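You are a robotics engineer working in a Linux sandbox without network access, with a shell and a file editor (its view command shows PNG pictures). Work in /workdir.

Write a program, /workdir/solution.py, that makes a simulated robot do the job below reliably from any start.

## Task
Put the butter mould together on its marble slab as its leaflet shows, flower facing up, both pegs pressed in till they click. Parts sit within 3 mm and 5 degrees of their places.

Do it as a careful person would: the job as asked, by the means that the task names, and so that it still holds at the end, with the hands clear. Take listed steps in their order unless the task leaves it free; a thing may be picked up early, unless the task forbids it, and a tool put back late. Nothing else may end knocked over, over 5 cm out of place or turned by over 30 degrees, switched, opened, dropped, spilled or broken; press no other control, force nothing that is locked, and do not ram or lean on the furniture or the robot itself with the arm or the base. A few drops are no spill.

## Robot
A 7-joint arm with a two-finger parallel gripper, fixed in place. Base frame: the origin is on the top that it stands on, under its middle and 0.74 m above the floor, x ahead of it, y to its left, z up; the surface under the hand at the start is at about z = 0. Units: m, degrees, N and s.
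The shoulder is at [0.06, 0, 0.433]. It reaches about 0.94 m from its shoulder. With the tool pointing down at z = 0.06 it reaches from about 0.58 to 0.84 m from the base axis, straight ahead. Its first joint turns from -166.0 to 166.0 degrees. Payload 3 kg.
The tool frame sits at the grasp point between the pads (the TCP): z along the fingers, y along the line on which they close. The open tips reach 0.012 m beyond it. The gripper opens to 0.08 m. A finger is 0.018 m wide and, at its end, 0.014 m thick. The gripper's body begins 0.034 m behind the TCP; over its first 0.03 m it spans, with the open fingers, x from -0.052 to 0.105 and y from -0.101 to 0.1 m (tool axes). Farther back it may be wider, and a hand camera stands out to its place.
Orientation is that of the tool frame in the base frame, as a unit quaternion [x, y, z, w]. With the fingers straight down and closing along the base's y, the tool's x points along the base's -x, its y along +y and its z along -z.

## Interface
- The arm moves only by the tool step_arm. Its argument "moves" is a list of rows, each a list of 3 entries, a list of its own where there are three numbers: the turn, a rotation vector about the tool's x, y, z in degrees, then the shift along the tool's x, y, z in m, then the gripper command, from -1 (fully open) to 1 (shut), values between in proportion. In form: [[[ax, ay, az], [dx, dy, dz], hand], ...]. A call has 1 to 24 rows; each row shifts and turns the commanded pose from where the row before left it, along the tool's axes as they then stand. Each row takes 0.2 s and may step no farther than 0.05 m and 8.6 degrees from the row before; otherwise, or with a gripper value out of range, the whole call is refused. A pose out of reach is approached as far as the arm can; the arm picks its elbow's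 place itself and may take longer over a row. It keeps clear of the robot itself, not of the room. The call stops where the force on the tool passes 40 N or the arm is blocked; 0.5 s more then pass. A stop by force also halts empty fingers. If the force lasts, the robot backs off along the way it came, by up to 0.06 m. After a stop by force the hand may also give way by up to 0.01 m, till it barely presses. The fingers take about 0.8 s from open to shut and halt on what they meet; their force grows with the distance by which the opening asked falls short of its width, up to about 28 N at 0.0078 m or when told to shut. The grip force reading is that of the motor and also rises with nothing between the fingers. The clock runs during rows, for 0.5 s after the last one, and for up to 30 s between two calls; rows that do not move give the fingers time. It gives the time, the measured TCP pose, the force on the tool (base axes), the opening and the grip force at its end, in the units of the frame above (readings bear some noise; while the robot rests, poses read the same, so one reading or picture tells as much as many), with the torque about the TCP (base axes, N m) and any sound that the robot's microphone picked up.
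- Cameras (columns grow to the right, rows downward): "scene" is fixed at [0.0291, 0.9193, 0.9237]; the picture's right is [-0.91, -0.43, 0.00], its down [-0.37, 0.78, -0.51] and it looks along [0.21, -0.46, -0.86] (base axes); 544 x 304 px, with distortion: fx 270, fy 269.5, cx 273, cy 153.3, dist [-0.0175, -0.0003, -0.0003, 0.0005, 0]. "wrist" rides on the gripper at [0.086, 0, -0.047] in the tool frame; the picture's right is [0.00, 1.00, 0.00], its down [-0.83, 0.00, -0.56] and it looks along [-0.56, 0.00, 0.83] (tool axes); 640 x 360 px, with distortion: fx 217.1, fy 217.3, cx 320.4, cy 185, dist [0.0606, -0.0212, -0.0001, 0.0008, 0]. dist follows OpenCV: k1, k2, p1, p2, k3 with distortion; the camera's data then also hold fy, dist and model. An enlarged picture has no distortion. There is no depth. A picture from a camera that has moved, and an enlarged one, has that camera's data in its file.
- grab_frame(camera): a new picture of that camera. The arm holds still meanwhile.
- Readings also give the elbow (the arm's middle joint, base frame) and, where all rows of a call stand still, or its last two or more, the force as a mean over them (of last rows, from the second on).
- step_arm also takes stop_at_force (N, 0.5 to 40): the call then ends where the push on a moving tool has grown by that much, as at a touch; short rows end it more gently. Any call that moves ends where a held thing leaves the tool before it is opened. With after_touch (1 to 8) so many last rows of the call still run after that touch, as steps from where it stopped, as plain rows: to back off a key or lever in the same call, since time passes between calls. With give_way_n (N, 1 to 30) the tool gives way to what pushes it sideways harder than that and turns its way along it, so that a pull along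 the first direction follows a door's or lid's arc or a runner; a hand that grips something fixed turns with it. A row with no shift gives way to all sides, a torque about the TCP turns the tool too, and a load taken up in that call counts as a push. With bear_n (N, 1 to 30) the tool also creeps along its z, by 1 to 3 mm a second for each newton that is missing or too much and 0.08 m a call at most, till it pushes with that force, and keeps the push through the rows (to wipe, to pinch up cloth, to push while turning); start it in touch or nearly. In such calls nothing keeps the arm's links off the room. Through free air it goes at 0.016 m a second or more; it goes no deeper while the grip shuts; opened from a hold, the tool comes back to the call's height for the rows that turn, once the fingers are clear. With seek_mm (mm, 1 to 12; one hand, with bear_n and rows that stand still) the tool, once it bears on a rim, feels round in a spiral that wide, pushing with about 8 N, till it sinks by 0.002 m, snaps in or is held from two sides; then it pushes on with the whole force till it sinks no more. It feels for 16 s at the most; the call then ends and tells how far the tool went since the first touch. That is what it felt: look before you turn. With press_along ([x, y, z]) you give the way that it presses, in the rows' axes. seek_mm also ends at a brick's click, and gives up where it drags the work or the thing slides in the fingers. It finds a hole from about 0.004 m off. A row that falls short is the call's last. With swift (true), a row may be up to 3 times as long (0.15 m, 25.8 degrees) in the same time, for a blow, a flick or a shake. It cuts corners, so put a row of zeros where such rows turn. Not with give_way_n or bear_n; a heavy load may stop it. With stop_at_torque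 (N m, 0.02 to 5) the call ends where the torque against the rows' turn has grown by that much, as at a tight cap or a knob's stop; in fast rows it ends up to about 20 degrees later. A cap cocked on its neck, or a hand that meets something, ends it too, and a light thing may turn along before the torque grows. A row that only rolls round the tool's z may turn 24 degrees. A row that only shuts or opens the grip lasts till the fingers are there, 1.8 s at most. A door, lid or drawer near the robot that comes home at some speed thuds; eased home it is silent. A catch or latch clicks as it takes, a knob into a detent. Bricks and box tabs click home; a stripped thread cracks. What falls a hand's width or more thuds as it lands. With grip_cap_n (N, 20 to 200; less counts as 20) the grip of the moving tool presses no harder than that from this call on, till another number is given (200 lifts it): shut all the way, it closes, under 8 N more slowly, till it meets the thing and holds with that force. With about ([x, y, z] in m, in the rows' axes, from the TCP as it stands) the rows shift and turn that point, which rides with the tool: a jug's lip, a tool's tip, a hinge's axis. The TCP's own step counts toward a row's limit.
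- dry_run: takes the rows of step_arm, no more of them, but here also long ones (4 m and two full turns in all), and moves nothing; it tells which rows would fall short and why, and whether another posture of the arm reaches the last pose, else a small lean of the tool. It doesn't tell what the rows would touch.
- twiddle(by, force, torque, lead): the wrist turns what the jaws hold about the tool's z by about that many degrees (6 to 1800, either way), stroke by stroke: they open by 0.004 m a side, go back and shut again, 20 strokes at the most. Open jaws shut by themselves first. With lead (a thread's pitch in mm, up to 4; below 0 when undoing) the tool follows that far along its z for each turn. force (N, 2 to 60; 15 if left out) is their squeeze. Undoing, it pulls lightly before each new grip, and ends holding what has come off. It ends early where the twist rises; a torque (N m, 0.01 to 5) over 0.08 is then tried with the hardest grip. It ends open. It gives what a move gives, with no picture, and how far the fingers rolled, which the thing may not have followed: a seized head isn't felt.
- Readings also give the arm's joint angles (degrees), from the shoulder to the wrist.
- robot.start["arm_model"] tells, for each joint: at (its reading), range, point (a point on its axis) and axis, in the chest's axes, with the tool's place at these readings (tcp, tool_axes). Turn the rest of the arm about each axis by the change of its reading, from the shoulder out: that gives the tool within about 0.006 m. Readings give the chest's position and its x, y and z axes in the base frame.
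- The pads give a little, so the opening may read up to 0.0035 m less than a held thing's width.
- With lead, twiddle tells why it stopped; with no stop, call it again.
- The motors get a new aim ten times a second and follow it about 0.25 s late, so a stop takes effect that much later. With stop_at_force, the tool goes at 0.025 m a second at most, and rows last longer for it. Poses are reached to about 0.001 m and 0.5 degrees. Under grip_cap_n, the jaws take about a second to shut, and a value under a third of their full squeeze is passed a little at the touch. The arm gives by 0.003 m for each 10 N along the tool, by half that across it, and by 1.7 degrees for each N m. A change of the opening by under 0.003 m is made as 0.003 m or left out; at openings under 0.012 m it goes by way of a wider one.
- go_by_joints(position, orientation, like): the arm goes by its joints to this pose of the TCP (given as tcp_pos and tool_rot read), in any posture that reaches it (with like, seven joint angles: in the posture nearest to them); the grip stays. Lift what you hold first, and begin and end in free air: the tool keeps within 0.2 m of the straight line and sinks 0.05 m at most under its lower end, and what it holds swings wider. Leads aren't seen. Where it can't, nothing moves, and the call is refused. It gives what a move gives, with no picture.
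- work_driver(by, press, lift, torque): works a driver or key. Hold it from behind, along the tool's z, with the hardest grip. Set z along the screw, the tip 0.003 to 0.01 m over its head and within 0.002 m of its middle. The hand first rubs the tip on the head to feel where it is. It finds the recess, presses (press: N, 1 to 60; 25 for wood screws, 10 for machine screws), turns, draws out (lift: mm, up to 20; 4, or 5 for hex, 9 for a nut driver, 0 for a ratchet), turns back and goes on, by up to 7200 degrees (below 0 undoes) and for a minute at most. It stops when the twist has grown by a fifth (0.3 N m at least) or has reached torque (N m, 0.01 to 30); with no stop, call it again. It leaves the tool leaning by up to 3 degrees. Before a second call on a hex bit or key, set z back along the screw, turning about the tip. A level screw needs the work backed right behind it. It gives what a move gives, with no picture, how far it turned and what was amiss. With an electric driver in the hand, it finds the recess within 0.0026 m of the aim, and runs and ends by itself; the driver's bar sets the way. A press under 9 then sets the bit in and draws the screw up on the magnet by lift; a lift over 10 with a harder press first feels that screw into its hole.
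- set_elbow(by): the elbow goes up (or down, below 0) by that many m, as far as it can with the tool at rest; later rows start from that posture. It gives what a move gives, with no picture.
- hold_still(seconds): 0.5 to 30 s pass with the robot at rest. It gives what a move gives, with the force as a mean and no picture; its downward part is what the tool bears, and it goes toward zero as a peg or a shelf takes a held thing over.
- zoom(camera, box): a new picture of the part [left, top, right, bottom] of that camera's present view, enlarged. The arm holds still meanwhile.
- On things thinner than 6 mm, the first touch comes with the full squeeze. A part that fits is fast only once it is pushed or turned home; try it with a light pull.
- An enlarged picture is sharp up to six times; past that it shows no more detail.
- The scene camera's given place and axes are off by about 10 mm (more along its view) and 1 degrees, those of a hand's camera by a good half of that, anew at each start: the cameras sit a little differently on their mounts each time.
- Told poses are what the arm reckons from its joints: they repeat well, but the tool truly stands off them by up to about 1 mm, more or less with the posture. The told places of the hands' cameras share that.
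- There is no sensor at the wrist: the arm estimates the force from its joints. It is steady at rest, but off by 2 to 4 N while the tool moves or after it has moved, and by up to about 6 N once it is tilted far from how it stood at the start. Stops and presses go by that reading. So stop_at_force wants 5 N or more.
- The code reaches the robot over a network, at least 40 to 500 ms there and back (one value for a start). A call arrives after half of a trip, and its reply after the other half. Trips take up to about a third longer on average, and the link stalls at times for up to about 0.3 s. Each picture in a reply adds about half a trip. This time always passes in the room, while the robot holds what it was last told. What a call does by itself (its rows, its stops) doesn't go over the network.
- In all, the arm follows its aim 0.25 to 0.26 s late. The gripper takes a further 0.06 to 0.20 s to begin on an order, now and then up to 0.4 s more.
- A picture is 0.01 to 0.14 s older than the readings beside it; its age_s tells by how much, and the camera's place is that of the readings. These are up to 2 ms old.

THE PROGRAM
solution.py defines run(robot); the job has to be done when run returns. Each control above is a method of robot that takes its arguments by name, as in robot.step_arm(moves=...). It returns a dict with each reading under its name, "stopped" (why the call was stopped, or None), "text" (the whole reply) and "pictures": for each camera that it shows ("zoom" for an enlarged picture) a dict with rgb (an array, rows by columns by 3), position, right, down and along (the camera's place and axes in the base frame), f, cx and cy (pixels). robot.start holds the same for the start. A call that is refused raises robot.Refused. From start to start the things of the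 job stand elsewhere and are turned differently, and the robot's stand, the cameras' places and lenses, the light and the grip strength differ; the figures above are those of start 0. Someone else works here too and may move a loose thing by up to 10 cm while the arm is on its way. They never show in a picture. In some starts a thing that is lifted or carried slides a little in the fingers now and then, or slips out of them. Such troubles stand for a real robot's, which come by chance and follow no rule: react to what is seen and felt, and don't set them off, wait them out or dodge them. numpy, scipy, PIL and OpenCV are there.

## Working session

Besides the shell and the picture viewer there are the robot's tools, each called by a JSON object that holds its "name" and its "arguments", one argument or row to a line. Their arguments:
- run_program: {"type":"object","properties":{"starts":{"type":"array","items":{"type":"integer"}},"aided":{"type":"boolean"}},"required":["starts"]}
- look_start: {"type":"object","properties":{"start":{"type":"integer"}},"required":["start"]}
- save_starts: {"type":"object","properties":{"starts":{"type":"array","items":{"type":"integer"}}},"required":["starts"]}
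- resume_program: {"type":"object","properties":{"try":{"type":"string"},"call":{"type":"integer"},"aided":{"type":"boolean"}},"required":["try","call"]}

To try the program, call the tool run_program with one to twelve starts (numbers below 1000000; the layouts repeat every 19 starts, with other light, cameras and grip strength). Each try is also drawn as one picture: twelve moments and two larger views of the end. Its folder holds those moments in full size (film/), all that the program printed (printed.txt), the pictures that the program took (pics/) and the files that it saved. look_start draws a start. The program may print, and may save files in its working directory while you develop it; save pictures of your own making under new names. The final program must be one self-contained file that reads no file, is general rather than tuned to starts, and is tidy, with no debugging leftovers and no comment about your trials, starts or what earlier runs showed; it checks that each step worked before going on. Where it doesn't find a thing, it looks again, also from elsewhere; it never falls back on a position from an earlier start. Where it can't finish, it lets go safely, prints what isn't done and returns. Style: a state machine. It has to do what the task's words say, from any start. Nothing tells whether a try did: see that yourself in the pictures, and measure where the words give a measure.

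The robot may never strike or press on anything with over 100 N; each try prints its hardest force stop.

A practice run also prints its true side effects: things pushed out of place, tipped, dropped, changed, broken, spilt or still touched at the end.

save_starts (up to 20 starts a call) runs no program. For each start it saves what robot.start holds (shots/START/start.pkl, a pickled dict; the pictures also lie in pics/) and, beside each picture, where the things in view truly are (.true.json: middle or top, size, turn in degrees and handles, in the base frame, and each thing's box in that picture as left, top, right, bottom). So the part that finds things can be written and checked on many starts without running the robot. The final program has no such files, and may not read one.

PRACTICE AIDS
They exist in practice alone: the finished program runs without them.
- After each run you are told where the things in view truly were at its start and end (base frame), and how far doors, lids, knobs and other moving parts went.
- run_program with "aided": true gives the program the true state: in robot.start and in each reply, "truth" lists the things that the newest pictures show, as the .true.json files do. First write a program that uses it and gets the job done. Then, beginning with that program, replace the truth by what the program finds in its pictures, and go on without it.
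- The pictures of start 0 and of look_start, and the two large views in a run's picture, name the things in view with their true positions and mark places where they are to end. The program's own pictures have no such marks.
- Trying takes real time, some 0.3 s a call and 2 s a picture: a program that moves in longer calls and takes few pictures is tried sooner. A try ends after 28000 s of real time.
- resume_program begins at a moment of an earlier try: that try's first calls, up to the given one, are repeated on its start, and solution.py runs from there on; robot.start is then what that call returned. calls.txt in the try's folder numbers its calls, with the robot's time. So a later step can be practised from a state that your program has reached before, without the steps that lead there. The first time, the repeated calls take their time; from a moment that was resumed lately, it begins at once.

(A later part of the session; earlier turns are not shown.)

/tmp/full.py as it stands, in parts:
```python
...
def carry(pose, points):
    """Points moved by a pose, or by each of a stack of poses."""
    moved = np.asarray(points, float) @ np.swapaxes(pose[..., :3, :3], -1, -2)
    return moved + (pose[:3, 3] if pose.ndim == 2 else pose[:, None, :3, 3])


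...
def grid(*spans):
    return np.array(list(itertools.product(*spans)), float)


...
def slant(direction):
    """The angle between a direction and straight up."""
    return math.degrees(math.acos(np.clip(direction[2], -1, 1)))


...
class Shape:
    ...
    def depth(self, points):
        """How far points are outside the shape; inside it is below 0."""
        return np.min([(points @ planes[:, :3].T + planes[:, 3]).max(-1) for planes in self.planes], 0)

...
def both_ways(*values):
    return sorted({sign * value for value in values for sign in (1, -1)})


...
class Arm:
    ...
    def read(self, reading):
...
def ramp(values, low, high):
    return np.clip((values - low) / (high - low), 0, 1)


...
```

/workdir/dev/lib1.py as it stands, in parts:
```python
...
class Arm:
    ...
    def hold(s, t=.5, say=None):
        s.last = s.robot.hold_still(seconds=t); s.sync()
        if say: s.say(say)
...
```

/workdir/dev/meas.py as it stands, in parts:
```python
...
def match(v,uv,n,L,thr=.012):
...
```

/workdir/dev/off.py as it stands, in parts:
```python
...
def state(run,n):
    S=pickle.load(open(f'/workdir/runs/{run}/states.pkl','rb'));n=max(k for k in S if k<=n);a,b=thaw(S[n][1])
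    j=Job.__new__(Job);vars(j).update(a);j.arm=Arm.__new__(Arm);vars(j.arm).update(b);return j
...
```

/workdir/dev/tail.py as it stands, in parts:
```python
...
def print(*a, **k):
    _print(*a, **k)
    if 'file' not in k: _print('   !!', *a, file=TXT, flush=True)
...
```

```bash
cd /workdir; cat src/d_vision.py; cat dev/tail.py
```

```text
# ------------------------------------------------------------------------------------- pictures

def ramp(values, low, high):
    return np.clip((values - low) / (high - low), 0, 1)


def sampled(image, pixels, method=cv2.INTER_LINEAR):
    """The values of an image at an array of pixel positions."""
    flat = pixels.reshape(-1, 2).astype(np.float32)
    rows = np.concatenate([flat, np.zeros((-len(flat) % 1000 or 1000, 2), np.float32)]).reshape(-1, 1000, 2)
    values = cv2.remap(image, rows, None, method, borderMode=cv2.BORDER_REPLICATE)
    return values.reshape(-1, *image.shape[2:])[:len(flat)].reshape(pixels.shape[:-1] + image.shape[2:])


def hidden(points, lens, bodies):
    """Which points are hidden from the lens by convex bodies, given as stacks of planes."""
    covered = np.zeros(len(points), bool)
    for planes in bodies:
        at_point = np.moveaxis(planes[..., :3] @ points.T, -1, 0) + planes[..., 3] + .08
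        at_lens = planes[..., :3] @ lens + planes[..., 3] + .08
        crossing = at_point / np.where(at_point == at_lens, 1e-9, at_point - at_lens)
        enters = np.where(at_point > 0, np.where(at_lens < 0, crossing, 1), 0).max(-1)
        leaves = np.where(at_lens > 0, np.where(at_point < 0, crossing, 0), 1).min(-1)
        covered |= (enters < leaves).any(1)
    return covered


def octants(normals):
    """Which of eight directions the edges with these normals have in a picture."""
    return np.round(np.degrees(np.arctan2(normals[:, 1], normals[:, 0])) / 22.5).astype(int) % 8


HUES = {'wood': (-58, 50), 'green': (-148, 28), 'blue': (122, 38)}


class Eye:
    """What is learnt about the hand's camera: where it truly sits in its told frame, and its colour cast."""

    def __init__(self):
        self.mount, self.cast = np.eye(4), np.zeros(3, np.float32)

    def calibrate(self, slab, views, others, reaches):
        """Fits the mount together with the slab's pose, and takes the marble as white; tells how well it fits."""
        fit = refine([slab], views, others, shift(*slab.centre), np.array([6, 6, .4, .05, .05, 3]), reaches=reaches, calibrate=True)
        slab.pose, self.mount = fit.motion @ slab.pose, self.mount @ fit.mount
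        rim = carry(slab.pose, grid(np.linspace(-100, 100, 30), both_ways(48, 58), [24]))
        colours = np.concatenate([sampled(view.image, view.project(rim))[view.shows(view.project(rim))] for view in views])
        light = np.log(colours[colours.max(1) <= max(240, np.quantile(colours.max(1), .1))] + 6)
        self.cast = np.median(light - light[:, 1:2], 0).astype(np.float32)
        return fit.support


class View:
    """A picture of the hand's camera; some boxes that ride with the tool are in its way."""

    def __init__(self, picture, in_the_way, eye):
        self.image = cv2.GaussianBlur(picture['rgb'].astype(np.float32), (0, 0), .7)
        self.told, self.eye = camera_pose(picture), eye
        self.tool = self.told @ inverse(CAMERA_IN_TOOL)
        self.focal = np.array([picture['f'], picture.get('fy', picture['f'])])
        self.middle = np.array([picture['cx'], picture['cy']])
        self.distortion = picture.get('dist', np.zeros(5))
        self.size = np.array(self.image.shape[1::-1])
        self.hand = Boxes(self.tool @ in_the_way.poses, in_the_way.halves + 1.5 * X)
        self.spreads, self.taken = {}, np.zeros(self.image.shape[:2], np.uint8)

    @property
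    def camera(self):
        return self.told @ self.eye.mount

    def project(self, points):
        """The pixel positions of points; those outside the field of view land far off the picture."""
        local = carry(inverse(self.camera), points)
        x, y = np.moveaxis(local[..., :2] / np.maximum(local[..., 2:], 1e-3), -1, 0)
        k1, k2, p1, p2, k3 = self.distortion
        r = np.minimum(x * x + y * y, 3.3)
        radial = 1 + r * (k1 + r * (k2 + r * k3))
        bent = np.stack([x * radial + 2 * p1 * x * y + p2 * (r + 2 * x * x),
                         y * radial + 2 * p2 * x * y + p1 * (r + 2 * y * y)], -1)
        return np.where(r[..., None] < 3.3, self.focal * bent + self.middle, -1e4)

    def shows(self, pixels, border=3):
        return ((pixels >= border) & (pixels < self.size - 1 - border)).all(-1)

    def box_round(self, points, tool):
        """The part of such a picture that would show these points with the tool at another pose."""
        pixels = np.clip(self.project(carry(self.tool @ inverse(tool), points)), 0, self.size)
        half = self.size / 2 * np.clip((np.ptp(pixels, axis=0) / self.size).max() + .04, 1 / 6, 1)
        middle = np.clip((pixels.min(0) + pixels.max(0)) / 2, half, self.size - half)
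        return [int(edge) for edge in (*(middle - half), *(middle + half))]

    def sharpness(self, point):
        """Pixels for each mm at a point."""
        return self.focal[0] / np.linalg.norm(point - self.camera[:3, 3])

    def colour(self, kind):
        """How well each pixel fits a kind of surface, from 0 to 1, and how far that can be trusted."""
        light = np.log(self.image + 6) - self.eye.cast
        red, blue = light[..., 0] - light[..., 1], light[..., 2] - light[..., 1]
        chroma, hue = np.hypot(red, blue), np.degrees(np.arctan2(blue, red))
        fits = {name: ramp(chroma, .06, .13) * ramp(np.abs(wrapped(hue - middle)), width + 6, width - 6)
                for name, (middle, width) in HUES.items()}
        fits['white'] = ramp(chroma, .22, .15) * ramp(light[..., 1], 3.4, 3.8)
        glare = ramp(chroma, .14, .08) * ramp(self.image.max(2), 190, 220)
        masked = np.maximum(glare, fits['wood'] * (kind in ('white', 'blue')))
        return fits[kind], self.unblocked * (1 - .9 * masked * (1 - fits[kind]))

    def clear_of(self, boxes):
        """Which pixels show none of these boxes."""
        free = np.ones(self.image.shape[:2], np.float32)
        for pose, half in zip(boxes.poses, boxes.halves):
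            pixels = self.project(carry(pose, (half + 1) * grid(*[np.linspace(-1, 1, 5)] * 3)))
            pixels = pixels[pixels[:, 0] > -1e4].astype(np.int32)
            if len(pixels):
                cv2.fillConvexPoly(free, cv2.convexHull(pixels), 0)
        return free

    @cached_property
    def unblocked(self):
        return self.clear_of(self.hand)

    @property
    def ground(self):
        """For each pixel of an enlarged picture, the point at the table's height that it shows."""
        slopes = (np.dstack(np.meshgrid(*map(np.arange, self.size))) - self.middle) / self.focal
        rays = slopes @ self.camera[:3, :2].T + self.camera[:3, 2]
        return self.camera[:3, 3] - rays * self.camera[2, 3] / np.minimum(rays[..., 2:], -1e-3)

    def beyond(self, known):
        """The same picture, but edges that these things account for no longer count; each octant has a bit for that."""
        view = copy(self)
        points, normals, _ = self.outline(known, [], 1)
        marks, (columns, rows) = np.zeros((8, *self.taken.shape), np.uint8), self.project(points).round().astype(int).T
        marks[(octants(normals) + [[-1], [0], [1]]) % 8, rows, columns] = 1
        view.taken = self.taken | sum(cv2.dilate(layer, np.ones((5, 5))) << bit for bit, layer in enumerate(marks))
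        return view

    def spread_edges(self, radius):
        """Maps of how near an edge is, for eight directions."""
        radius = min((1, 2, 3, 5, 8), key=lambda step: abs(step - radius))
        if radius not in self.spreads:
            scale, maps = 1 / 8 / (self.image.mean(2, keepdims=True) + 25), []
            right, down = (cv2.Sobel(self.image, -1, *order) * scale for order in ((1, 0), (0, 1)))
            slopes = [np.linalg.norm(x * right + y * down, axis=2) for x, y, _ in (towards(22.5 * i).tolist() for i in range(8))]
            for across, along in zip(slopes, slopes[4:] + slopes[:4]):
                strength = np.maximum(0, across - 2 * along - .008)
                strength = cv2.dilate(255 * strength / (strength + .03), np.ones((radius | 1,) * 2))
                maps.append(cv2.GaussianBlur(strength, (0, 0), .6 * radius).astype(np.uint8))
            self.spreads[radius] = np.array(maps)
        return self.spreads[radius]

    def outline(self, things, others, spacing):
        """Points on the edges of these things that the picture shows, the edges' normals in it, and whose they are."""
        lens, points, normals = self.camera[:3, 3], [], []
        for thing in things:
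            shape, own_lens = thing.shape, carry(inverse(thing.pose), lens)
            facing = np.einsum('nkj,nj->nk', shape.normals, unit(own_lens - shape.points))
            index = np.flatnonzero(np.where(shape.sharp, facing.max(1) > .03, facing.prod(1) < 0))
            here = carry(thing.pose, shape.points[index])
            pixels = self.project(here)
            step = self.project(here + shape.pitch * shape.along[index] @ thing.pose[:3, :3].T) - pixels
            keep = np.flatnonzero(self.shows(pixels, 5) & (shape.rank[index] * spacing < np.linalg.norm(step, axis=1)))
            keep = keep[~hidden(shape.points[index[keep]], own_lens, (planes[None] for planes in shape.planes))]
            blockers = sum((other.boxes for other in (*things, *others) if other is not thing), self.hand + STAND)
            keep = keep[~hidden(here[keep], lens, [blockers.planes()])]
            across, (columns, rows) = unit(step[:, ::-1] * (-1, 1)), pixels[keep].round().astype(int).T
            keep = keep[(self.taken[rows, columns] >> octants(across[keep])) % 2 == 0]
            points.append(here[keep])
            normals.append(across[keep])
        return np.concatenate(points), np.concatenate(normals), np.repeat(np.arange(len(things)), list(map(len, points)))

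    def nearest_edges(self, pixels, normals, reach):
        """How far along its normal each pixel is from a fitting edge, and that edge's contrast."""
        steps = np.arange(-math.ceil(reach) - 1, math.ceil(reach) + 1.1, .5)
        tangents = normals[:, ::-1] * (-1, 1)
        places = (pixels[:, None, None] + steps[:, None, None] * normals[:, None, None]
                  + np.array([-2., 0, 2])[:, None] * tangents[:, None, None])
        profiles = sampled(self.image, places, cv2.INTER_CUBIC).mean(2)
        contrast = np.linalg.norm(profiles[:, 3:-1] - profiles[:, 1:-3], axis=2) / (profiles[:, 2:-2].mean(2) + 25)
        light = np.maximum(profiles, 0) ** 1.5
        slope = np.linalg.norm(light[:, 2:] - light[:, :-2], axis=2)
        before, at, after, steps = slope[:, :-2], slope[:, 1:-1], slope[:, 2:], steps[2:-2]
        merit = (at > before) * (at >= after) * (contrast > .012) * np.sqrt(contrast) * np.exp(-1.4 * (steps / reach) ** 2)
        best = np.arange(len(pixels)), merit.argmax(1)
        nudge = .25 * (before - after)[best] / np.minimum((before - 2 * at + after)[best], -1e-9)
        found = merit[best] > 0
        return np.where(found, steps[best[1]] + nudge, 0), found * contrast[best]


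# ------------------------------------------------------------------------------ fitting of poses

def twisted(twists):
    """The poses for rows of a shift and a rotation vector."""
    poses = np.tile(np.eye(4), np.shape(twists)[:-1] + (1, 1))
    poses[..., :3, :3] = Rotation.from_rotvec(twists[..., 3:], degrees=True).as_matrix()
    poses[..., :3, 3] = twists[..., :3]
    return poses


def twist_slopes(frame, points, slopes):
    """How a twist in a frame changes values that grow by these slopes as the points move."""
    local = slopes @ frame[:3, :3]
    return np.hstack([local, np.radians(np.cross(carry(inverse(frame), points), local))])


@dataclass
class Fit:
    """The motion that makes things fit the pictures, how well they then fit, and how unexpected the motion is."""
    motion: np.ndarray
    support: float
    evidence: float
    surprise: float
    doubt: np.ndarray
    mount: np.ndarray


MOUNT_DOUBT = np.array([8, 8, 12, 1, 1, 1.])
VIEW_DOUBT = np.array([.4, .4, .4, .06, .06, .06])
SLACK = np.array([.3, .3, .1, 1.2, .1, .2])


def refine(things, views, others, frame, doubt, motion=np.eye(4), reaches=(4, 2.5, 1.5), calibrate=False):
    """Draws the edges of things, as one body, onto the edges in the pictures.

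    The unknowns are twists: one of the body in the given frame, one of the camera on its mount, a small one
    for the told place of each picture, and a small one for each thing that sits slackly in the body.
    """
    one_place = all(apart(view.told, views[0].told)[0] < 1 for view in views)
    doubts = [doubt, MOUNT_DOUBT * calibrate, *[VIEW_DOUBT * (not one_place)] * len(views), *(SLACK * thing.slack for thing in things)]
    prior, state = (np.ravel(doubts) + 1e-3) ** -2, np.zeros((len(doubts), 6))
    start = inverse(frame) @ motion @ frame
    state[0] = *start[:3, 3], *turn_of(start)
    for reach in reaches:
        motion = frame @ twisted(state[0]) @ inverse(frame)
        moved = [Thing(thing.shape, motion @ thing.pose @ own) for thing, own in zip(things, twisted(state[-len(things):]))]
        slopes, misses, contrasts = [], [], []
        for own, view in enumerate(views, 2):
            points, normals, owners = view.outline(moved, others, 5)
            seen = carry(view.camera @ inverse(twisted(state[1] + state[own])) @ inverse(view.camera), points)
            pixels = view.project(seen)
            miss, contrast = view.nearest_edges(pixels, normals, reach)
            slope = np.stack([((view.project(seen + .01 * axis) - pixels) * normals).sum(1) for axis in (X, Y, Z)], 1) * 100
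            rows = np.zeros((len(points), *state.shape))
            rows[:, 0] = twist_slopes(placed(frame, (motion @ frame)[:3, 3]), points, slope)
            rows[:, 1] = rows[:, own] = -twist_slopes(view.camera, points, slope)
            for i, thing in enumerate(moved):
                rows[owners == i, i - len(things)] = twist_slopes(thing.pose, points[owners == i], slope[owners == i])
            slopes.append(rows.reshape(-1, state.size)), misses.append(miss), contrasts.append(contrast)
        slopes, misses, contrasts = map(np.concatenate, (slopes, misses, contrasts))
        step = np.zeros(state.size)
        for width in np.geomspace(.6 * reach, max(.5, .25 * reach), 5):
            weights = np.sqrt(ramp(contrasts, 0, .08)) / (1 + ((slopes @ step - misses) / width) ** 2) ** 2 / 1.5
            normal = slopes.T @ (slopes * weights[:, None]) + np.diag(prior)
            step = np.linalg.solve(normal, slopes.T @ (weights * misses) - prior * state.ravel())
        state += step.reshape(-1, 6)
    hits = ramp(contrasts, .012, .03) * ramp(np.abs(slopes @ step - misses), 1.2, .6)
    return Fit(frame @ twisted(state[0]) @ inverse(frame), hits.sum() / (len(hits) + 5), (hits - .45).sum(),
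               prior[:6] @ state[0] ** 2, np.sqrt(np.diag(np.linalg.inv(normal))[:6]), twisted(state[1]))


def search(things, views, others, frame, doubt, count=3):
    """The most promising motions of things within twice the doubt about their pose."""
    centre = things[0].centre
    lever = np.array([1, 1, 1, *[math.radians(things[0].shape.size.max() / 3)] * 3])
    outlines = []
    for view in views:
        points, normals, _ = view.outline(things, others, 4)
        choice = spaced(np.arange(len(points)), 360 // len(views))
        outlines.append((view, points[choice], octants(normals[choice])))
    random = np.random.default_rng(0)
    twists, spread = np.zeros((1, 6)), 2 * doubt
    for number in (1500, 100, 40):
        twists = (twists[:, None] + random.uniform(-1, 1, (number, 6)) * spread * (np.arange(number) > 0)[:, None]).reshape(-1, 6)
        grain = np.sort(spread * lever)[-3:].mean() * 1.6 / number ** (1 / 3)
        motions = frame @ twisted(twists) @ inverse(frame)
        scores = -.003 * ((twists / doubt) ** 2).sum(1)
        for (view, points, directions), first in itertools.product(outlines, range(0, len(motions), 250)):
            pixels = view.project(carry(motions[first:first + 250], points))
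            columns, rows = np.moveaxis(np.clip(pixels.round(), 0, view.size - 1).astype(int), -1, 0)
            near = view.spread_edges(grain * view.sharpness(centre))[directions, rows, columns] * view.shows(pixels)
            scores[first:first + 250] += near.sum(1) / 255 / max(30, sum(len(outline[1]) for outline in outlines))
        best = []
        while len(best) < 8 and scores.max() > -1:
            best.append(twists[scores.argmax()])
            scores[np.linalg.norm((twists - best[-1]) * lever, axis=1) < max(2., 1.5 * grain)] = -1
        twists, spread = np.array(best), spread / 3.5
    return frame @ twisted(twists[:count]) @ inverse(frame)


def locate(things, views, others, frame, doubt):
    """The best fit of things whose pose is known only roughly."""
    starts = [np.eye(4), *search(things, views, others, frame, doubt)]
    fits = [refine(things, views, others, frame, doubt, start) for start in starts]
    return max(fits, key=lambda fit: fit.evidence - 1.5 * fit.surprise)


def first_mount(slab, views, others):
    """A first estimate of the camera's mount and the slab's pose, from the slab's place in each picture alone."""
    frame, doubt = shift(*slab.centre), np.array([12, 12, 7, .6, .6, 3])
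    fits = [locate([slab], [view], others, frame, doubt) for view in views]
    marks = carry(slab.pose, grid((-100, 100), (-60, 60), [24]))
    seen = [carry(inverse(view.camera) @ fit.motion, marks) for view, fit in zip(views, fits)]

    def motion(state):
        return frame @ shift(*state[:2], -slab.pose[2, 3]) @ spin(state[2] * Z) @ inverse(frame)

    def misses(state):
        return np.concatenate([state[3:] / MOUNT_DOUBT] + [
            fit.support ** 2 * (carry(view.camera @ twisted(state[3:]), own) - carry(motion(state), marks)).ravel()
            for view, fit, own in zip(views, fits, seen)])

    state = least_squares(misses, np.zeros(9), loss='soft_l1').x
    return twisted(state[3:]), motion(state) @ slab.pose


# ======================================================================= development only
import pickle, time, traceback
np.set_printoptions(precision=1, suppress=True, linewidth=200)
NAMES = {'grooved marble slab': SLAB, 'long mould board': LONG_BOARD, 'short mould board': SHORT_BOARD, 'walnut yoke': YOKE,
         'carved flower print': PRINT, 'butter plunger': PLUNGER, 'boxwood peg': PEG, 'butter mould leaflet': LEAFLET,
         'mould parts board': TRAY, 'mould board rack': TRAY}
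LOG = []
COST = {}
T0 = time.time()
LIMIT = 6000
STOP = None
TXT = open('log.txt', 'w')
def say(*a):
    print(*a, file=TXT, flush=True)
_print = print
def print(*a, **k):
    _print(*a, **k)
    if 'file' not in k: _print('   !!', *a, file=TXT, flush=True)
def desc(p): return '%.1f %.1f %.1f yaw %.1f tilt %.1f' % (*p[:3, 3], heading(p[:3, 0]), slant(p[:3, 2]))
def plain(t): return None if t is None else (t.shape.name, t.pose.copy())
import io, base64
SAVED = {}
RESUME = None
SHAPES = {s.name: s for s in (*NAMES.values(), RAILS, HOLDER)}
CLASSES = {c.__name__: c for c in (Thing, Scene, Eye, Boxes, Transfer, Goal)}
def freeze(job):
    class P(pickle.Pickler):
        def persistent_id(self, o): return o.name if isinstance(o, Shape) else o.__name__ if isinstance(o, type) and o.__name__ in CLASSES else None
    f = io.BytesIO()
    P(f).dump(({k: v for k, v in vars(job).items() if k not in ('robot', 'arm', 'views', 'wide')}, {k: v for k, v in vars(job.arm).items() if k != 'robot'}))
    return zlib.compress(f.getvalue())
def thaw(data):
    class U(pickle.Unpickler):
        def persistent_load(self, n): return SHAPES.get(n) or CLASSES[n]
    return U(io.BytesIO(zlib.decompress(data))).load()
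import zlib
class Spy:
    def __init__(self, robot):
        self.r, self.start, self.Refused, self.n, self.t, self.truth, self.job = robot, robot.start, robot.Refused, 0, 0, None, None
    def __getattr__(self, name):
        def call(**k):
            self.n += 1
            if time.time() - T0 > LIMIT: raise SystemError('out of real time')
            t0 = time.time()
            try:
                r = getattr(self.r, name)(**k)
                c = COST.setdefault(name, [0, 0, 0]); c[0] += 1; c[1] += time.time() - t0; c[2] += r.get('t', self.t) - self.t
            except self.Refused as e:
                say('   #%d %s REFUSED %s' % (self.n, name, e), self.job.arm.joints.round(), np.round(k.get('like', []))); raise
            self.t = r.get('t', self.t)
            if r.get('truth'): self.truth = r['truth']
            e = dict(n=self.n, call=name, args=k, reply={a: b for a, b in r.items() if a not in ('pictures', 'text', 'arm_model')})
            for cam, p in (r.get('pictures') or {}).items():
                j, sc = self.job, self.job.scene
                e['pic'] = dict(cam=cam, data={a: b for a, b in p.items() if a != 'rgb'}, opening=j.arm.opening, mount=j.eye.mount.copy(), cast=j.eye.cast.copy(),
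                                state=self.state, slab=plain(sc.slab), loose=[plain(t) for t in sc.loose], fixtures=[plain(t) for t in sc.fixtures],
                                filled=[sc.places.index(t) for t in sc.filled], held=[plain(t) for t in j.held], tool=j.arm.pose.copy(),
                                aim=j.arm.aim.copy(), part=plain(j.transfer.part) if j.transfer else None, goal=j.transfer.goal.pose.copy() if j.transfer else None)
            LOG.append(e)
            if name == 'dry_run':
                if 'fall short' in r['text']: say('   #%d dry_run %s' % (self.n, r['text'][:300]))
            elif r.get('stopped') or r.get('heard') or 'out of reach' in r['text']:
                say('   #%d %s stopped=%s heard=%s f=%s tcp=%s w=%.1f q=%s' % (self.n, name, r.get('stopped'), r.get('heard'), r.get('force'), np.array(r['tcp_pos']) * 1e3, r['gripper_width'] * 1e3, np.round(r['joint angles'])))
            if name == 'go_by_joints' and np.abs(np.array(r['joint angles']) - k['like']).max() > 6 and abs(k['like'][1]) > 8:
                say('   #%d posture off' % self.n, np.array(k['like']), np.array(r['joint angles']))
            return r
        return call
def versus(thing):
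    T = SPY.truth or []
    T = T if isinstance(T, list) else T['things']
    c = [t for t in T if NAMES.get(t['name']) is thing.shape]
    if not c: return ''
    mid = carry(thing.pose, (thing.shape.corners.max(0) + thing.shape.corners.min(0)) / 2)
    t = min(c, key=lambda t: np.linalg.norm(np.array(t['centre']) * 1e3 - mid))
    yaw = t.get('yaw', 0) + (90 if thing.shape is YOKE else 180 if thing.shape is LONG_BOARD else 0)
    per = 360 if thing.shape is LONG_BOARD else 180
    return '[err %s %.0f truetilt %s]' % (mid - np.array(t['centre']) * 1e3, 0 if thing.shape.round else (heading(thing.pose[:3, 0]) - yaw + per / 2) % per - per / 2, t.get('tilt'))
def traced(cls, name, after=None):
    f = getattr(cls, name)
    def g(self, *a, **k):
        t0 = time.process_time()
        if cls is Job and name in STATES:
            SPY.state = name; say('%s #%d t=%.0f real=%.0f' % (name.upper(), SPY.n, SPY.t, time.time() - T0))
            if STOP and STOP(self, name): raise SystemError('stop')
            SAVED[SPY.n] = (name, freeze(self))
        r = f(self, *a, **k)
        if after: after(self, r, *a)
        if time.process_time() - t0 > 4: say('   (%s took %.0f s cpu)' % (name, time.process_time() - t0))
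        return r
    g.__name__ = name
    setattr(cls, name, g)
def listing(things):
    for t in things: say('     ', t.shape.name, desc(t.pose), versus(t))
def plan_text(j, r):
    t = j.transfer
    if t and r and r.__name__ in ('approach', 'bring'):
        q = [posture(p @ t.hold, ways_off(p @ t.hold, 50))[0] for p in (t.part.pose, t.goal.pose)]
        say('   plan', t.part.shape.name, 'cost %.1f' % t.cost, 'hold', t.hold[:3, 3], 'tilt %.0f' % slant(-(t.part.pose @ t.hold)[:3, 2]), 'w', t.width, 'drop', t.goal.drop, 'seat' if t.goal.place else 'rest ' + desc(t.goal.pose), 'q', *[None if a is None else a[0].round() for a in q])
FITS = []
_locate, _examine = locate, examine
def locate(*a, **k):
    FITS[:] = FITS[-3:] + [_locate(*a, **k)]
    return FITS[-1]
SEENS = []
def examine(thing, views, others, doubt, fitter=locate):
    SEENS[:] = SEENS[-6:] + [_examine(thing, views, others, doubt, fitter)]
    return SEENS[-1]
def checked(j, r, place, views):
    k = 3 if place.shape in (LONG_BOARD, SHORT_BOARD) else 1
    found, fit = max(SEENS[-k:], key=lambda pair: pair[1].evidence); part = j.scene.in_place(place)
    say('   check', part.shape.name, (inverse(part.pose) @ found.pose)[:3, 3].round(1), round(misfit(part.shape, found.pose, part.pose)[1], 1), round(fit.support, 2), round(fit.evidence), round(SEENS[-k - 1][1].evidence), 'ASTRAY' if r else '')
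def measured(j, r):
    t = j.transfer
    j.supports = FITS[-2].support, FITS[-1].support, r
    d = inverse(t.goal.pose) @ j.held[0].pose
    say('   #%d sup %s off %s %s hold %s %s slab %s' % (SPY.n, '%.2f %.2f d%.2f' % j.supports, d[:3, 3], turn_of(d), t.hold[:3, 3], '%.1f' % slant(-t.hold[:3, 2]), desc(j.scene.slab.pose)), versus(j.held[0]), versus(j.scene.slab))
STATES = [n for n in 'survey calibrate search choose approach grip bring align insert put_down release press verify inspect wind_up make_room drag'.split() if hasattr(Job, n)]
AFTER = dict(survey=lambda j, r: listing([j.scene.slab]),
             calibrate=lambda j, r: (listing(j.scene.things()), say('   mount', j.eye.mount[:3, 3], turn_of(j.eye.mount).round(2).tolist(), 'cast', j.eye.cast.round(2).tolist(), 'unknown', len(j.scene.unknown.poses), 'leads', *j.leads)),
             search=lambda j, r: listing(j.scene.loose), choose=plan_text, make_room=plan_text,
             approach=lambda j, r: listing([j.transfer.part]),
             grip=lambda j, r: say('   width %.1f' % j.arm.opening, 'q', j.arm.joints.round()),
             insert=lambda j, r: say('   ends', (inverse(j.transfer.goal.pose) @ j.held[0].pose)[:3, 3], 'q', j.arm.joints.round()))
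DROPS = 2
def dropping(f):
    def bring(j):
        if 'rnd' not in vars(SPY):
            SPY.rnd = np.random.default_rng(int(abs(SPY.start['pictures']['wrist']['rgb'].astype(int).sum())))
            SPY.doomed = set(SPY.rnd.permutation(10)[:DROPS].tolist())
        k = len(j.scene.filled)
        if k in SPY.doomed:
            SPY.doomed.remove(k)
            arm, ob = j.arm, j.scene.obstacles()
            up = shift(z=SPY.rnd.uniform(30, 90)) @ arm.aim
            if arm.reaches(up):
                arm.move(up)
                side = shift(*SPY.rnd.uniform(0, 70) * towards(SPY.rnd.uniform(0, 360))) @ up @ spin(SPY.rnd.normal(0, 4, 3))
                if j.hand.clearance(np.array([between(up, side, s) for s in (.3, .6, 1)]), ob).min() > 8 and arm.reaches(side): arm.move(side)
                print('FORCED DROP', j.transfer.part.shape.name, desc(j.held[0].pose))
                arm.loaded = False
                arm.set_jaws(j.transfer.width + 14)
                time.sleep(.5)
                raise Slipped('forced')
        return f(j)
    return bring
if DROPS: Job.bring = dropping(Job.bring)
for n in STATES: traced(Job, n, AFTER.get(n))
traced(Job, 'measure', measured)
traced(Job, 'astray', checked)
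def run(robot):
    global SPY
    SPY = Spy(robot)
    SPY.job = Job(SPY)
    t0 = time.time()
    try:
        SPY.job.run()
    except Exception:
        say(traceback.format_exc()[-1500:]); _print(traceback.format_exc()[-200:])
    finally:
        pickle.dump(LOG, open('log.pkl', 'wb')); pickle.dump(SAVED, open('states.pkl', 'wb'))
        say('cost', {k: [round(x) for x in v] for k, v in COST.items()})
        _print('calls', SPY.n, 'sim', SPY.t, 'real %.0f' % (time.time() - t0), 'cpu %.0f' % time.process_time(), 'MB', __import__('resource').getrusage(0).ru_maxrss // 1000, 'setbacks', SPY.job.setbacks)
```

```bash
cd /workdir/dev; cat off.py | head -80; cat w9.py; cat w3.py; ls ../runs | tail -30; du -sh ../runs
```

```text
import sys,pickle,glob,json,time,os
src=''.join(open(f).read() for f in sorted(glob.glob('/workdir/src/*.py')))
open('/tmp/full.py','w').write(src); sys.path.insert(0,'/tmp')
from full import *
from PIL import Image,ImageDraw
np.set_printoptions(precision=2,suppress=True,linewidth=200)
NAMES={'grooved marble slab':SLAB,'long mould board':LONG_BOARD,'short mould board':SHORT_BOARD,'walnut yoke':YOKE,'carved flower print':PRINT,'butter plunger':PLUNGER,'boxwood peg':PEG,'butter mould leaflet':LEAFLET,'mould parts board':TRAY,'mould board rack':TRAY}
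def truth_things(L):
    out=[]
    for t in L:
        if t['name'] in NAMES:
            s=NAMES[t['name']]; yaw=t.get('yaw',0)+(90 if s is YOKE else 180 if s is LONG_BOARD else 0)
            out.append(Thing(s,shift(t['centre'][0]*1e3,t['centre'][1]*1e3,t['foot_top_z'][0]*1e3)@spin(yaw*Z)))
    return out
def truth(n): return truth_things(json.load(open(f'/workdir/shots/{n%19}/pics/000_scene.true.json'))['things'])
def survey(d):
    log,T=pickle.load(open(d+'/survey.pkl','rb'))
    e=Eye()
    return [(tag,View(p,fingers(w),e)) for tag,p,w,q in log]
def draw(v,things,others=(),s=1,col='red'):
    im=Image.fromarray((255*(v.image/255.)**.7).astype('u1'));im=im.resize((im.size[0]*s,im.size[1]*s),Image.BICUBIC);D=ImageDraw.Draw(im)
    if things:
        P,n,_=v.outline(things,others,3)
        for x,y in (v.project(P)+.5)*s-.5: D.point((round(x),round(y)),fill=col)
    return im
def sheet(ims,out,cols=3,scale=1):
    w=max(i.size[0] for i in ims);h=max(i.size[1] for i in ims);M=Image.new('RGB',(w*cols,h*((len(ims)+cols-1)//cols)))
    for i,im in enumerate(ims): M.paste(im,((i%cols)*w,(i//cols)*h))
    if scale!=1: M=M.resize((int(M.size[0]*scale),int(M.size[1]*scale)),Image.LANCZOS)
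    M.save(out)
def classes(v):
    c={k:v.colour(k)[0] for k in ('wood','white','green','blue')}; a=np.stack([np.maximum(c['wood'],c['white']),np.maximum(c['green']*.6,c['white']),np.maximum(c['blue'],c['white'])],2)*(.4+.6*v.unblocked[...,None])
    return Image.fromarray((255*a).astype('u1'))
def desc(p): return '%.1f %.1f %.1f yaw %.1f tilt %.1f'%(*p[:3,3],heading(p[:3,0]),slant(p[:3,2]))

E6=Eye();E6.mount=twisted(np.array([3.5,0,11.5,-.06,.5,.08]))
def old(name,e=E6):
    p=pickle.load(open('/workdir/runs/'+name+'.pkl','rb'));p['rgb']=np.array(Image.open('/workdir/runs/'+name+'.png').convert('RGB'))
    return View(p,fingers(p.get('w',80)),e)
def crop(v,things,others,P,s,size=(440,440)):
    u=v.project(np.array(P,float));x0,y0=int(u[0]-size[0]/s/2),int(u[1]-size[1]/s/2)
    return draw(v,things,others,s).crop((x0*s,y0*s,x0*s+size[0],y0*s+size[1]))
def wire(im,v,boxes,s=1,col='yellow'):
    D=ImageDraw.Draw(im);C=grid((-1,1),(-1,1),(-1,1))
    for p,h in zip(boxes.poses,boxes.halves):
        for a,b in itertools.combinations(C,2):
            if (a!=b).sum()==1:
                u=v.project(carry(p,np.linspace(a*h,b*h,30)))
                for c,d in zip(u,u[1:]):
                    if min(*c,*d)>-3000: D.line([*((c+.5)*s),*((d+.5)*s)],fill=col)
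    return im


SHAPES={s.name:s for s in NAMES.values()};SHAPES.update({'rails':RAILS,'peg holder':HOLDER})
def thing(p): return None if p is None else Thing(SHAPES[p[0]],p[1].copy())
class Run:
    def __init__(self,name):
        self.dir='/workdir/runs/'+name if '/' not in name else name
        self.log=pickle.load(open(self.dir+'/log.pkl','rb'));self.pics={e['n']:e for e in self.log if 'pic' in e};self.eye=Eye();self.cache={}
        F=sorted((f for f in glob.glob(self.dir.replace('/runs/','/data/')+'/*.png') if not os.path.basename(f).startswith('000')),key=lambda f:int(os.path.basename(f).split('_')[0]));F=F[len(F)-len(self.pics):];self.files=dict(zip(self.pics,F))
        self.start=int(name.split('start')[1])
    def view(self,n):
        if n not in self.cache:
            p=self.pics[n]['pic'];d=dict(p['data']);d['rgb']=np.array(Image.open(self.files[n]).convert('RGB'))
            self.cache[n]=View(d,fingers(p['opening']),self.eye)
        return self.cache[n]
    def numbers(self,state=None,lo=0,hi=1e9): return [n for n,e in self.pics.items() if lo<=n<=hi and state in (None,e['pic']['state'])]
    def views(self,*a,**k): return [self.view(n) for n in self.numbers(*a,**k)]
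    def scene(self,n,table=True):
        p=self.pics[n]['pic'];self.eye.mount,self.eye.cast=p['mount'].copy(),p['cast'].copy()
        s=Scene();s.slab=thing(p['slab']);s.loose=[thing(t) for t in p['loose']];s.fixtures=[thing(t) for t in p['fixtures']];s.filled=[s.places[i] for i in p['filled']]
        if table: s.map_table(self.views('survey')[:7])
        return s
    def truth(self,n):
        T=self.pics[n]['reply'].get('truth') or [];return truth_things(T if isinstance(T,list) else T['things'])
def err(t,T):
    c=[misfit(t.shape,t.pose,u.pose) for u in T if u.shape is t.shape]
    return '%.1f/%.1f'%min(c) if c else '?'
import io,zlib
CLASSES={c.__name__:c for c in (Thing,Scene,Eye,Boxes,Transfer,Goal)}
from cases import *
import full
for d in sorted(sum((glob.glob('/workdir/runs/%s_*'%b) for b in sys.argv[1:]),[])):
    name=d.split('/')[-1];L=open(d+'/log.txt').read().split('\n');R=None
    for i,l in enumerate(L):
        if 'approach: the' in l and 'not where' in l:
            k=[int(re.match(r'APPROACH #(\d+)',x).group(1)) for x in L[:i] if x.startswith('APPROACH')][-1]
            R=R or Run(name);j=state(name,k);R.eye.mount,R.eye.cast=j.eye.mount,j.eye.cast;s=j.scene
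            for t in s.loose+s.fixtures+s.places+[s.slab]: vars(t).setdefault('slack',False)
            n=R.numbers('approach',k)[0];V=[R.view(n)];part=j.transfer.part
            T=R.pics[n]['reply'].get('truth') or [];T=T if isinstance(T,list) else T['things'];T=[t for t in T if t['name'] in NAMES]
            f,fit=examine(part,V,s.things(part),np.array([4,4,1,1,1,3]));g=settled(f,V,s.things(part))
            print(name,k,part.shape.name,'was %.0f/%.0f'%error(part,T),part.pose[2,:3].round(1),'| ex %.0f/%.0f'%error(f,T),'%.2f %.0f'%(fit.support,fit.evidence),'mis %.0f/%.0f'%misfit(f.shape,f.pose,part.pose),'| set %.0f/%.0f'%error(g,T),'%.2f'%g.support,'mis %.0f/%.0f'%misfit(f.shape,g.pose,part.pose))
from cases import *
import full
for sh in (PRINT,LONG_BOARD,SHORT_BOARD,YOKE,PEG,PLUNGER): print(sh.name,len(holds_of(sh).costs),[p[2,:3].round(2).tolist() for p in sh.stances])
for a in sys.argv[1:]:
    n,k=a.split(':');j=state(n.replace('_','_start'),int(k));s=j.scene
    for part in j.candidates():
        print(a,part.shape.name,desc(part.pose),'spots',s.free_spots(part),'unknown',len(s.unknown.poses))
        h=holds_of(part.shape);ob=s.obstacles(part);c=hand_costs(part,h,ob,TAKING_SPARE)
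        T=part.pose@h.poses;tilt=np.degrees(np.arccos(-T[:,2,2]))
        ok=np.flatnonzero(np.isfinite(c));print(' hand ok',len(ok),'tilts',np.unique(tilt[ok].round(-1),return_counts=True))
        ac=np.array([arm_cost(T[i],ways_off(T[i],50),ob) for i in ok[:400]]);g=ok[:400][np.isfinite(ac)];print(' arm ok',len(g),np.unique(tilt[g].round(-1),return_counts=True))
        t0=time.time();p=j.plan([part]);print(' plan',p and p.cost,time.time()-t0)
033_start80
033_start81
033_start83
033_start85
033_start86
033_start88
033_start89
033_start91
034_start76
034_start77
034_start78
034_start79
034_start80
034_start81
034_start83
034_start85
034_start86
034_start89
034_start91
035_start100
035_start102
035_start107
035_start110
035_start78
035_start81
035_start83
035_start86
035_start89
035_start91
035_start96
4.0G	../runs
```

```bash
cd /workdir/dev; export OMP_NUM_THREADS=1; cat cases.py; cat > w17.py <<'E'
from cases import *
import full
rows=[]
def share(shape,hold,width,pad):
    P=[grid(np.linspace(-pad[0],pad[0],7),[side],np.linspace(-7,pad[1],10)) for side in both_ways(width/2-1.5)]
    return min(ramp(shape.depth(carry(hold,p)),1,-1).mean() for p in P)
for d in sorted(sum((glob.glob('/workdir/runs/%s_*'%b) for b in sys.argv[1:]),[])):
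    name=d.split('/')[-1]
    if not os.path.exists(d+'/states.pkl'): continue
    L=open(d+'/log.txt').read().split('\n')
    for i,l in enumerate(L):
        m=re.match(r'GRIP #(\d+)',l)
        if not m: continue
        try: j=state(name,int(m.group(1)))
        except Exception as e: continue
        t=j.transfer
        nxt=[]
        for x in L[i+1:]:
            if re.match('(RELEASE|PUT_DOWN|APPROACH)',x): break
            nxt.append(x)
        txt=' '.join(nxt)
        res='MISS' if 'did not close' in txt else 'forced' if 'FORCED' in txt else 'SLIP' if 'slipped' in txt else 'ok'
        rows.append((t.part.shape.name,round(share(t.part.shape,t.hold,t.width,(8,11)),2),round(share(t.part.shape,t.hold,t.width,(6.5,8.5)),2),res,name,m.group(1),t.hold[:3,3].round(0).tolist(),round(slant(-t.hold[:3,2])),t.width))
import collections
for sh in sorted({r[0] for r in rows}):
    R=[r for r in rows if r[0]==sh]
    print(sh,len(R))
    for lo,hi in ((0,.1),(.1,.15),(.15,.2),(.2,.3),(.3,.45),(.45,.7),(.7,1.1)):
        c=collections.Counter(r[3] for r in R if lo<=r[1]<hi)
        if c: print('   ',lo,hi,dict(c))
for r in rows:
    if r[3] in('MISS','SLIP'): print(*r)
E
python w17.py 028 029 030 031 032 033 034 035
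```

```text
from off import *
import re
def searches(batches,only_after_trouble=True):
    out=[]
    for d in sorted(sum((glob.glob('/workdir/runs/%s_*'%b) for b in batches),[])):
        name=d.split('/')[-1]
        if not os.path.exists(d+'/states.pkl') or not os.path.isdir(d.replace('/runs/','/data/')): continue
        trouble=False;L=[]
        for l in open(d+'/log.txt'):
            m=re.match(r'([A-Z_]+) #(\d+)',l)
            if m: L.append([m.group(1),int(m.group(2)),trouble])
            if '!!' in l: trouble=True
        for a,b in zip(L,L[1:]):
            if a[0]=='SEARCH' and b[1]>a[1] and a[2]==only_after_trouble: out.append((name,a[1],b[1]))
    return out
RUNS={}
def load(name,lo,hi):
    if name not in RUNS: RUNS.clear();RUNS[name]=Run(name)
    R=RUNS[name];j=state(name,lo);R.eye.mount,R.eye.cast=j.eye.mount,j.eye.cast
    ns=[n for n in R.numbers('search',lo+1,hi) if R.pics[n]['call']=='zoom']
    if not ns: return None
    V=[R.view(n) for n in ns]
    for t in j.scene.loose+j.scene.fixtures+j.scene.places+[j.scene.slab]: vars(t).setdefault('slack',False)
    spot=(V[0].tool@CAMERA_IN_TOOL@shift(z=360))[:3,3]
    T={}
    C=[e for e in R.log if lo-3<=e['n']<=hi]
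    for e in C[::-1]:
        t=e['reply'].get('truth') or [];t=t if isinstance(t,list) else t['things']
        if t: T=t;break
    return j,V,spot,[t for t in T if NAMES.get(t['name']) is not None and NAMES[t['name']].pinches]
def middle(t): return carry(t.pose,(t.shape.corners.max(0)+t.shape.corners.min(0))/2)
def error(thing,T):
    c=[t for t in T if NAMES[t['name']] is thing.shape]
    if not c: return 999,0
    t=min(c,key=lambda t:np.linalg.norm(np.array(t['centre'])*1e3-middle(thing)))
    a=slant(thing.pose[:3,2]);tt=t.get('tilt') or 0
    return np.linalg.norm(np.array(t['centre'])*1e3-middle(thing)),min(abs(a-tt),abs(180-a-tt) if thing.shape is SHORT_BOARD else 999)
if __name__=='__main__':
    for c in searches(['024','025','026','028']):
        r=load(*c)
        if r:
            j,V,spot,T=r
            near=[t for t in T if np.linalg.norm((np.array(t['centre'])*1e3-spot)[:2])<170 and (t.get('tilt') or 0)>5]
            print(c,len(V),spot.round(),[(t['name'].split()[-2:],t['tilt'],round(t['centre'][2]*1e3)) for t in near])
flower print 58
    0.3 0.45 {'SLIP': 4, 'ok': 49, 'forced': 4, 'MISS': 1}
long board 83
    0.2 0.3 {'ok': 1}
    0.45 0.7 {'ok': 1}
    0.7 1.1 {'ok': 69, 'SLIP': 4, 'forced': 8}
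peg 63
    0.2 0.3 {'MISS': 2, 'ok': 9, 'forced': 3, 'SLIP': 1}
    0.3 0.45 {'ok': 44, 'forced': 3, 'SLIP': 1}
plunger 37
    0.45 0.7 {'ok': 32, 'forced': 5}
short board 103
    0.15 0.2 {'ok': 2}
    0.2 0.3 {'ok': 6, 'SLIP': 2, 'MISS': 1}
    0.3 0.45 {'ok': 4}
    0.45 0.7 {'MISS': 6}
    0.7 1.1 {'SLIP': 7, 'ok': 68, 'forced': 7}
yoke 86
    0.2 0.3 {'ok': 2, 'MISS': 1}
    0.3 0.45 {'ok': 49, 'SLIP': 5, 'forced': 8}
    0.45 0.7 {'ok': 17, 'MISS': 1, 'forced': 1}
    0.7 1.1 {'ok': 2}
flower print 0.42 0.34 SLIP 028_start39 84 [-46.0, 0.0, 18.0] 10 54
short board 1.0 1.0 SLIP 028_start39 201 [0.0, 0.0, 58.0] 20 10
short board 0.52 0.67 MISS 028_start39 290 [0.0, 0.0, 58.0] 0 63
peg 0.29 0.27 MISS 028_start57 748 [4.0, 7.0, 89.0] 70 18
yoke 0.35 0.25 SLIP 028_start59 248 [0.0, 0.0, 33.0] 0 18
long board 1.0 1.0 SLIP 028_start65 92 [0.0, 0.0, 66.0] 0 12
short board 1.0 1.0 SLIP 028_start65 139 [0.0, 0.0, 58.0] 0 10
yoke 0.35 0.25 SLIP 028_start73 196 [0.0, 0.0, 33.0] 10 18
yoke 0.43 0.34 SLIP 028_start73 256 [44.0, 0.0, 31.0] 30 18
long board 1.0 1.0 SLIP 028_start74 90 [0.0, 0.0, 66.0] 0 12
short board 1.0 1.0 SLIP 028_start74 177 [0.0, 0.0, 58.0] 20 10
short board 1.0 1.0 SLIP 028_start74 222 [0.0, 0.0, 58.0] 0 10
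short board 0.23 0.12 SLIP 028_start74 245 [20.0, -12.0, 35.0] 90 70
flower print 0.42 0.34 SLIP 034_start77 107 [-15.0, 0.0, 18.0] 10 54
flower print 0.42 0.34 SLIP 034_start78 49 [40.0, 0.0, 18.0] 10 54
long board 1.0 1.0 SLIP 034_start78 90 [0.0, 0.0, 66.0] 10 12
short board 0.23 0.12 MISS 034_start78 222 [0.0, -12.0, 12.0] 110 63
short board 0.52 0.67 MISS 034_start78 248 [0.0, 0.0, 58.0] 0 63
short board 0.55 0.67 MISS 034_start78 262 [0.0, 0.0, 58.0] 10 63
short board 0.57 0.69 MISS 034_start78 278 [0.0, 0.0, 58.0] 20 63
short board 0.59 0.69 MISS 034_start78 293 [0.0, 0.0, 58.0] 30 63
short board 0.57 0.69 MISS 034_start78 308 [0.0, 0.0, 58.0] 20 63
flower print 0.32 0.22 MISS 034_start81 45 [-30.0, 0.0, 20.0] 10 54
yoke 0.45 0.37 MISS 034_start83 296 [0.0, 0.0, 31.0] 10 18
peg 0.29 0.25 MISS 034_start83 407 [0.0, -8.0, 87.0] 90 18
short board 1.0 1.0 SLIP 034_start85 202 [0.0, 0.0, 58.0] 20 10
yoke 0.29 0.21 MISS 035_start100 235 [-44.0, 0.0, 33.0] 30 18
flower print 0.42 0.34 SLIP 035_start110 47 [-15.0, 0.0, 18.0] 10 54
yoke 0.35 0.25 SLIP 035_start110 241 [0.0, 0.0, 33.0] 10 18
peg 0.28 0.28 SLIP 035_start110 360 [6.0, -0.0, 97.0] 50 20.5
short board 0.23 0.12 SLIP 035_start78 246 [0.0, -12.0, 58.0] 70 63
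short board 1.0 1.0 SLIP 035_start78 277 [0.0, 0.0, 58.0] 0 10
short board 1.0 1.0 SLIP 035_start78 292 [0.0, 0.0, 58.0] 0 10
yoke 0.35 0.25 SLIP 035_start78 354 [0.0, 0.0, 33.0] 0 18
long board 1.0 1.0 SLIP 035_start89 118 [0.0, 0.0, 66.0] 20 12
peg 0.32 0.41 SLIP 035_start89 325 [0.0, 0.0, 97.0] 10 20.5
```

```bash
cd /workdir/dev; sleep 5; export OMP_NUM_THREADS=1; python w9.py 035
```

```text
035_start100 98 long board was 1/0 [-0.  0.  1.] | ex 1/0 0.63 54 mis 0/0 | set 2/180 0.93 mis 0/180
035_start100 108 long board was 1/1 [-0.  0.  1.] | ex 1/1 0.56 32 mis 1/1 | set 2/179 0.94 mis 0/180
035_start100 118 long board was 1/0 [-0. -0.  1.] | ex 1/0 0.64 57 mis 1/0 | set 2/179 0.91 mis 1/180
035_start78 94 long board was 1/0 [-0.  0.  1.] | ex 1/0 0.70 73 mis 0/0 | set 1/0 0.75 mis 1/180
035_start86 129 long board was 0/0 [ 1. -0.  0.] | ex 1/0 0.73 99 mis 1/0 | set 1/0 0.78 mis 1/180
035_start96 291 short board was 41/90 [-0.  0.  1.] | ex 35/90 0.40 -9 mis 7/0 | set 36/90 0.40 mis 7/0
035_start96 300 short board was 4/87 [-0.  0. -1.] | ex 3/87 0.48 6 mis 1/1 | set 5/87 0.82 mis 7/0
035_start96 384 long board was 1/0 [-0.  0.  1.] | ex 1/0 0.75 100 mis 0/0 | set 1/0 0.75 mis 0/180
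```

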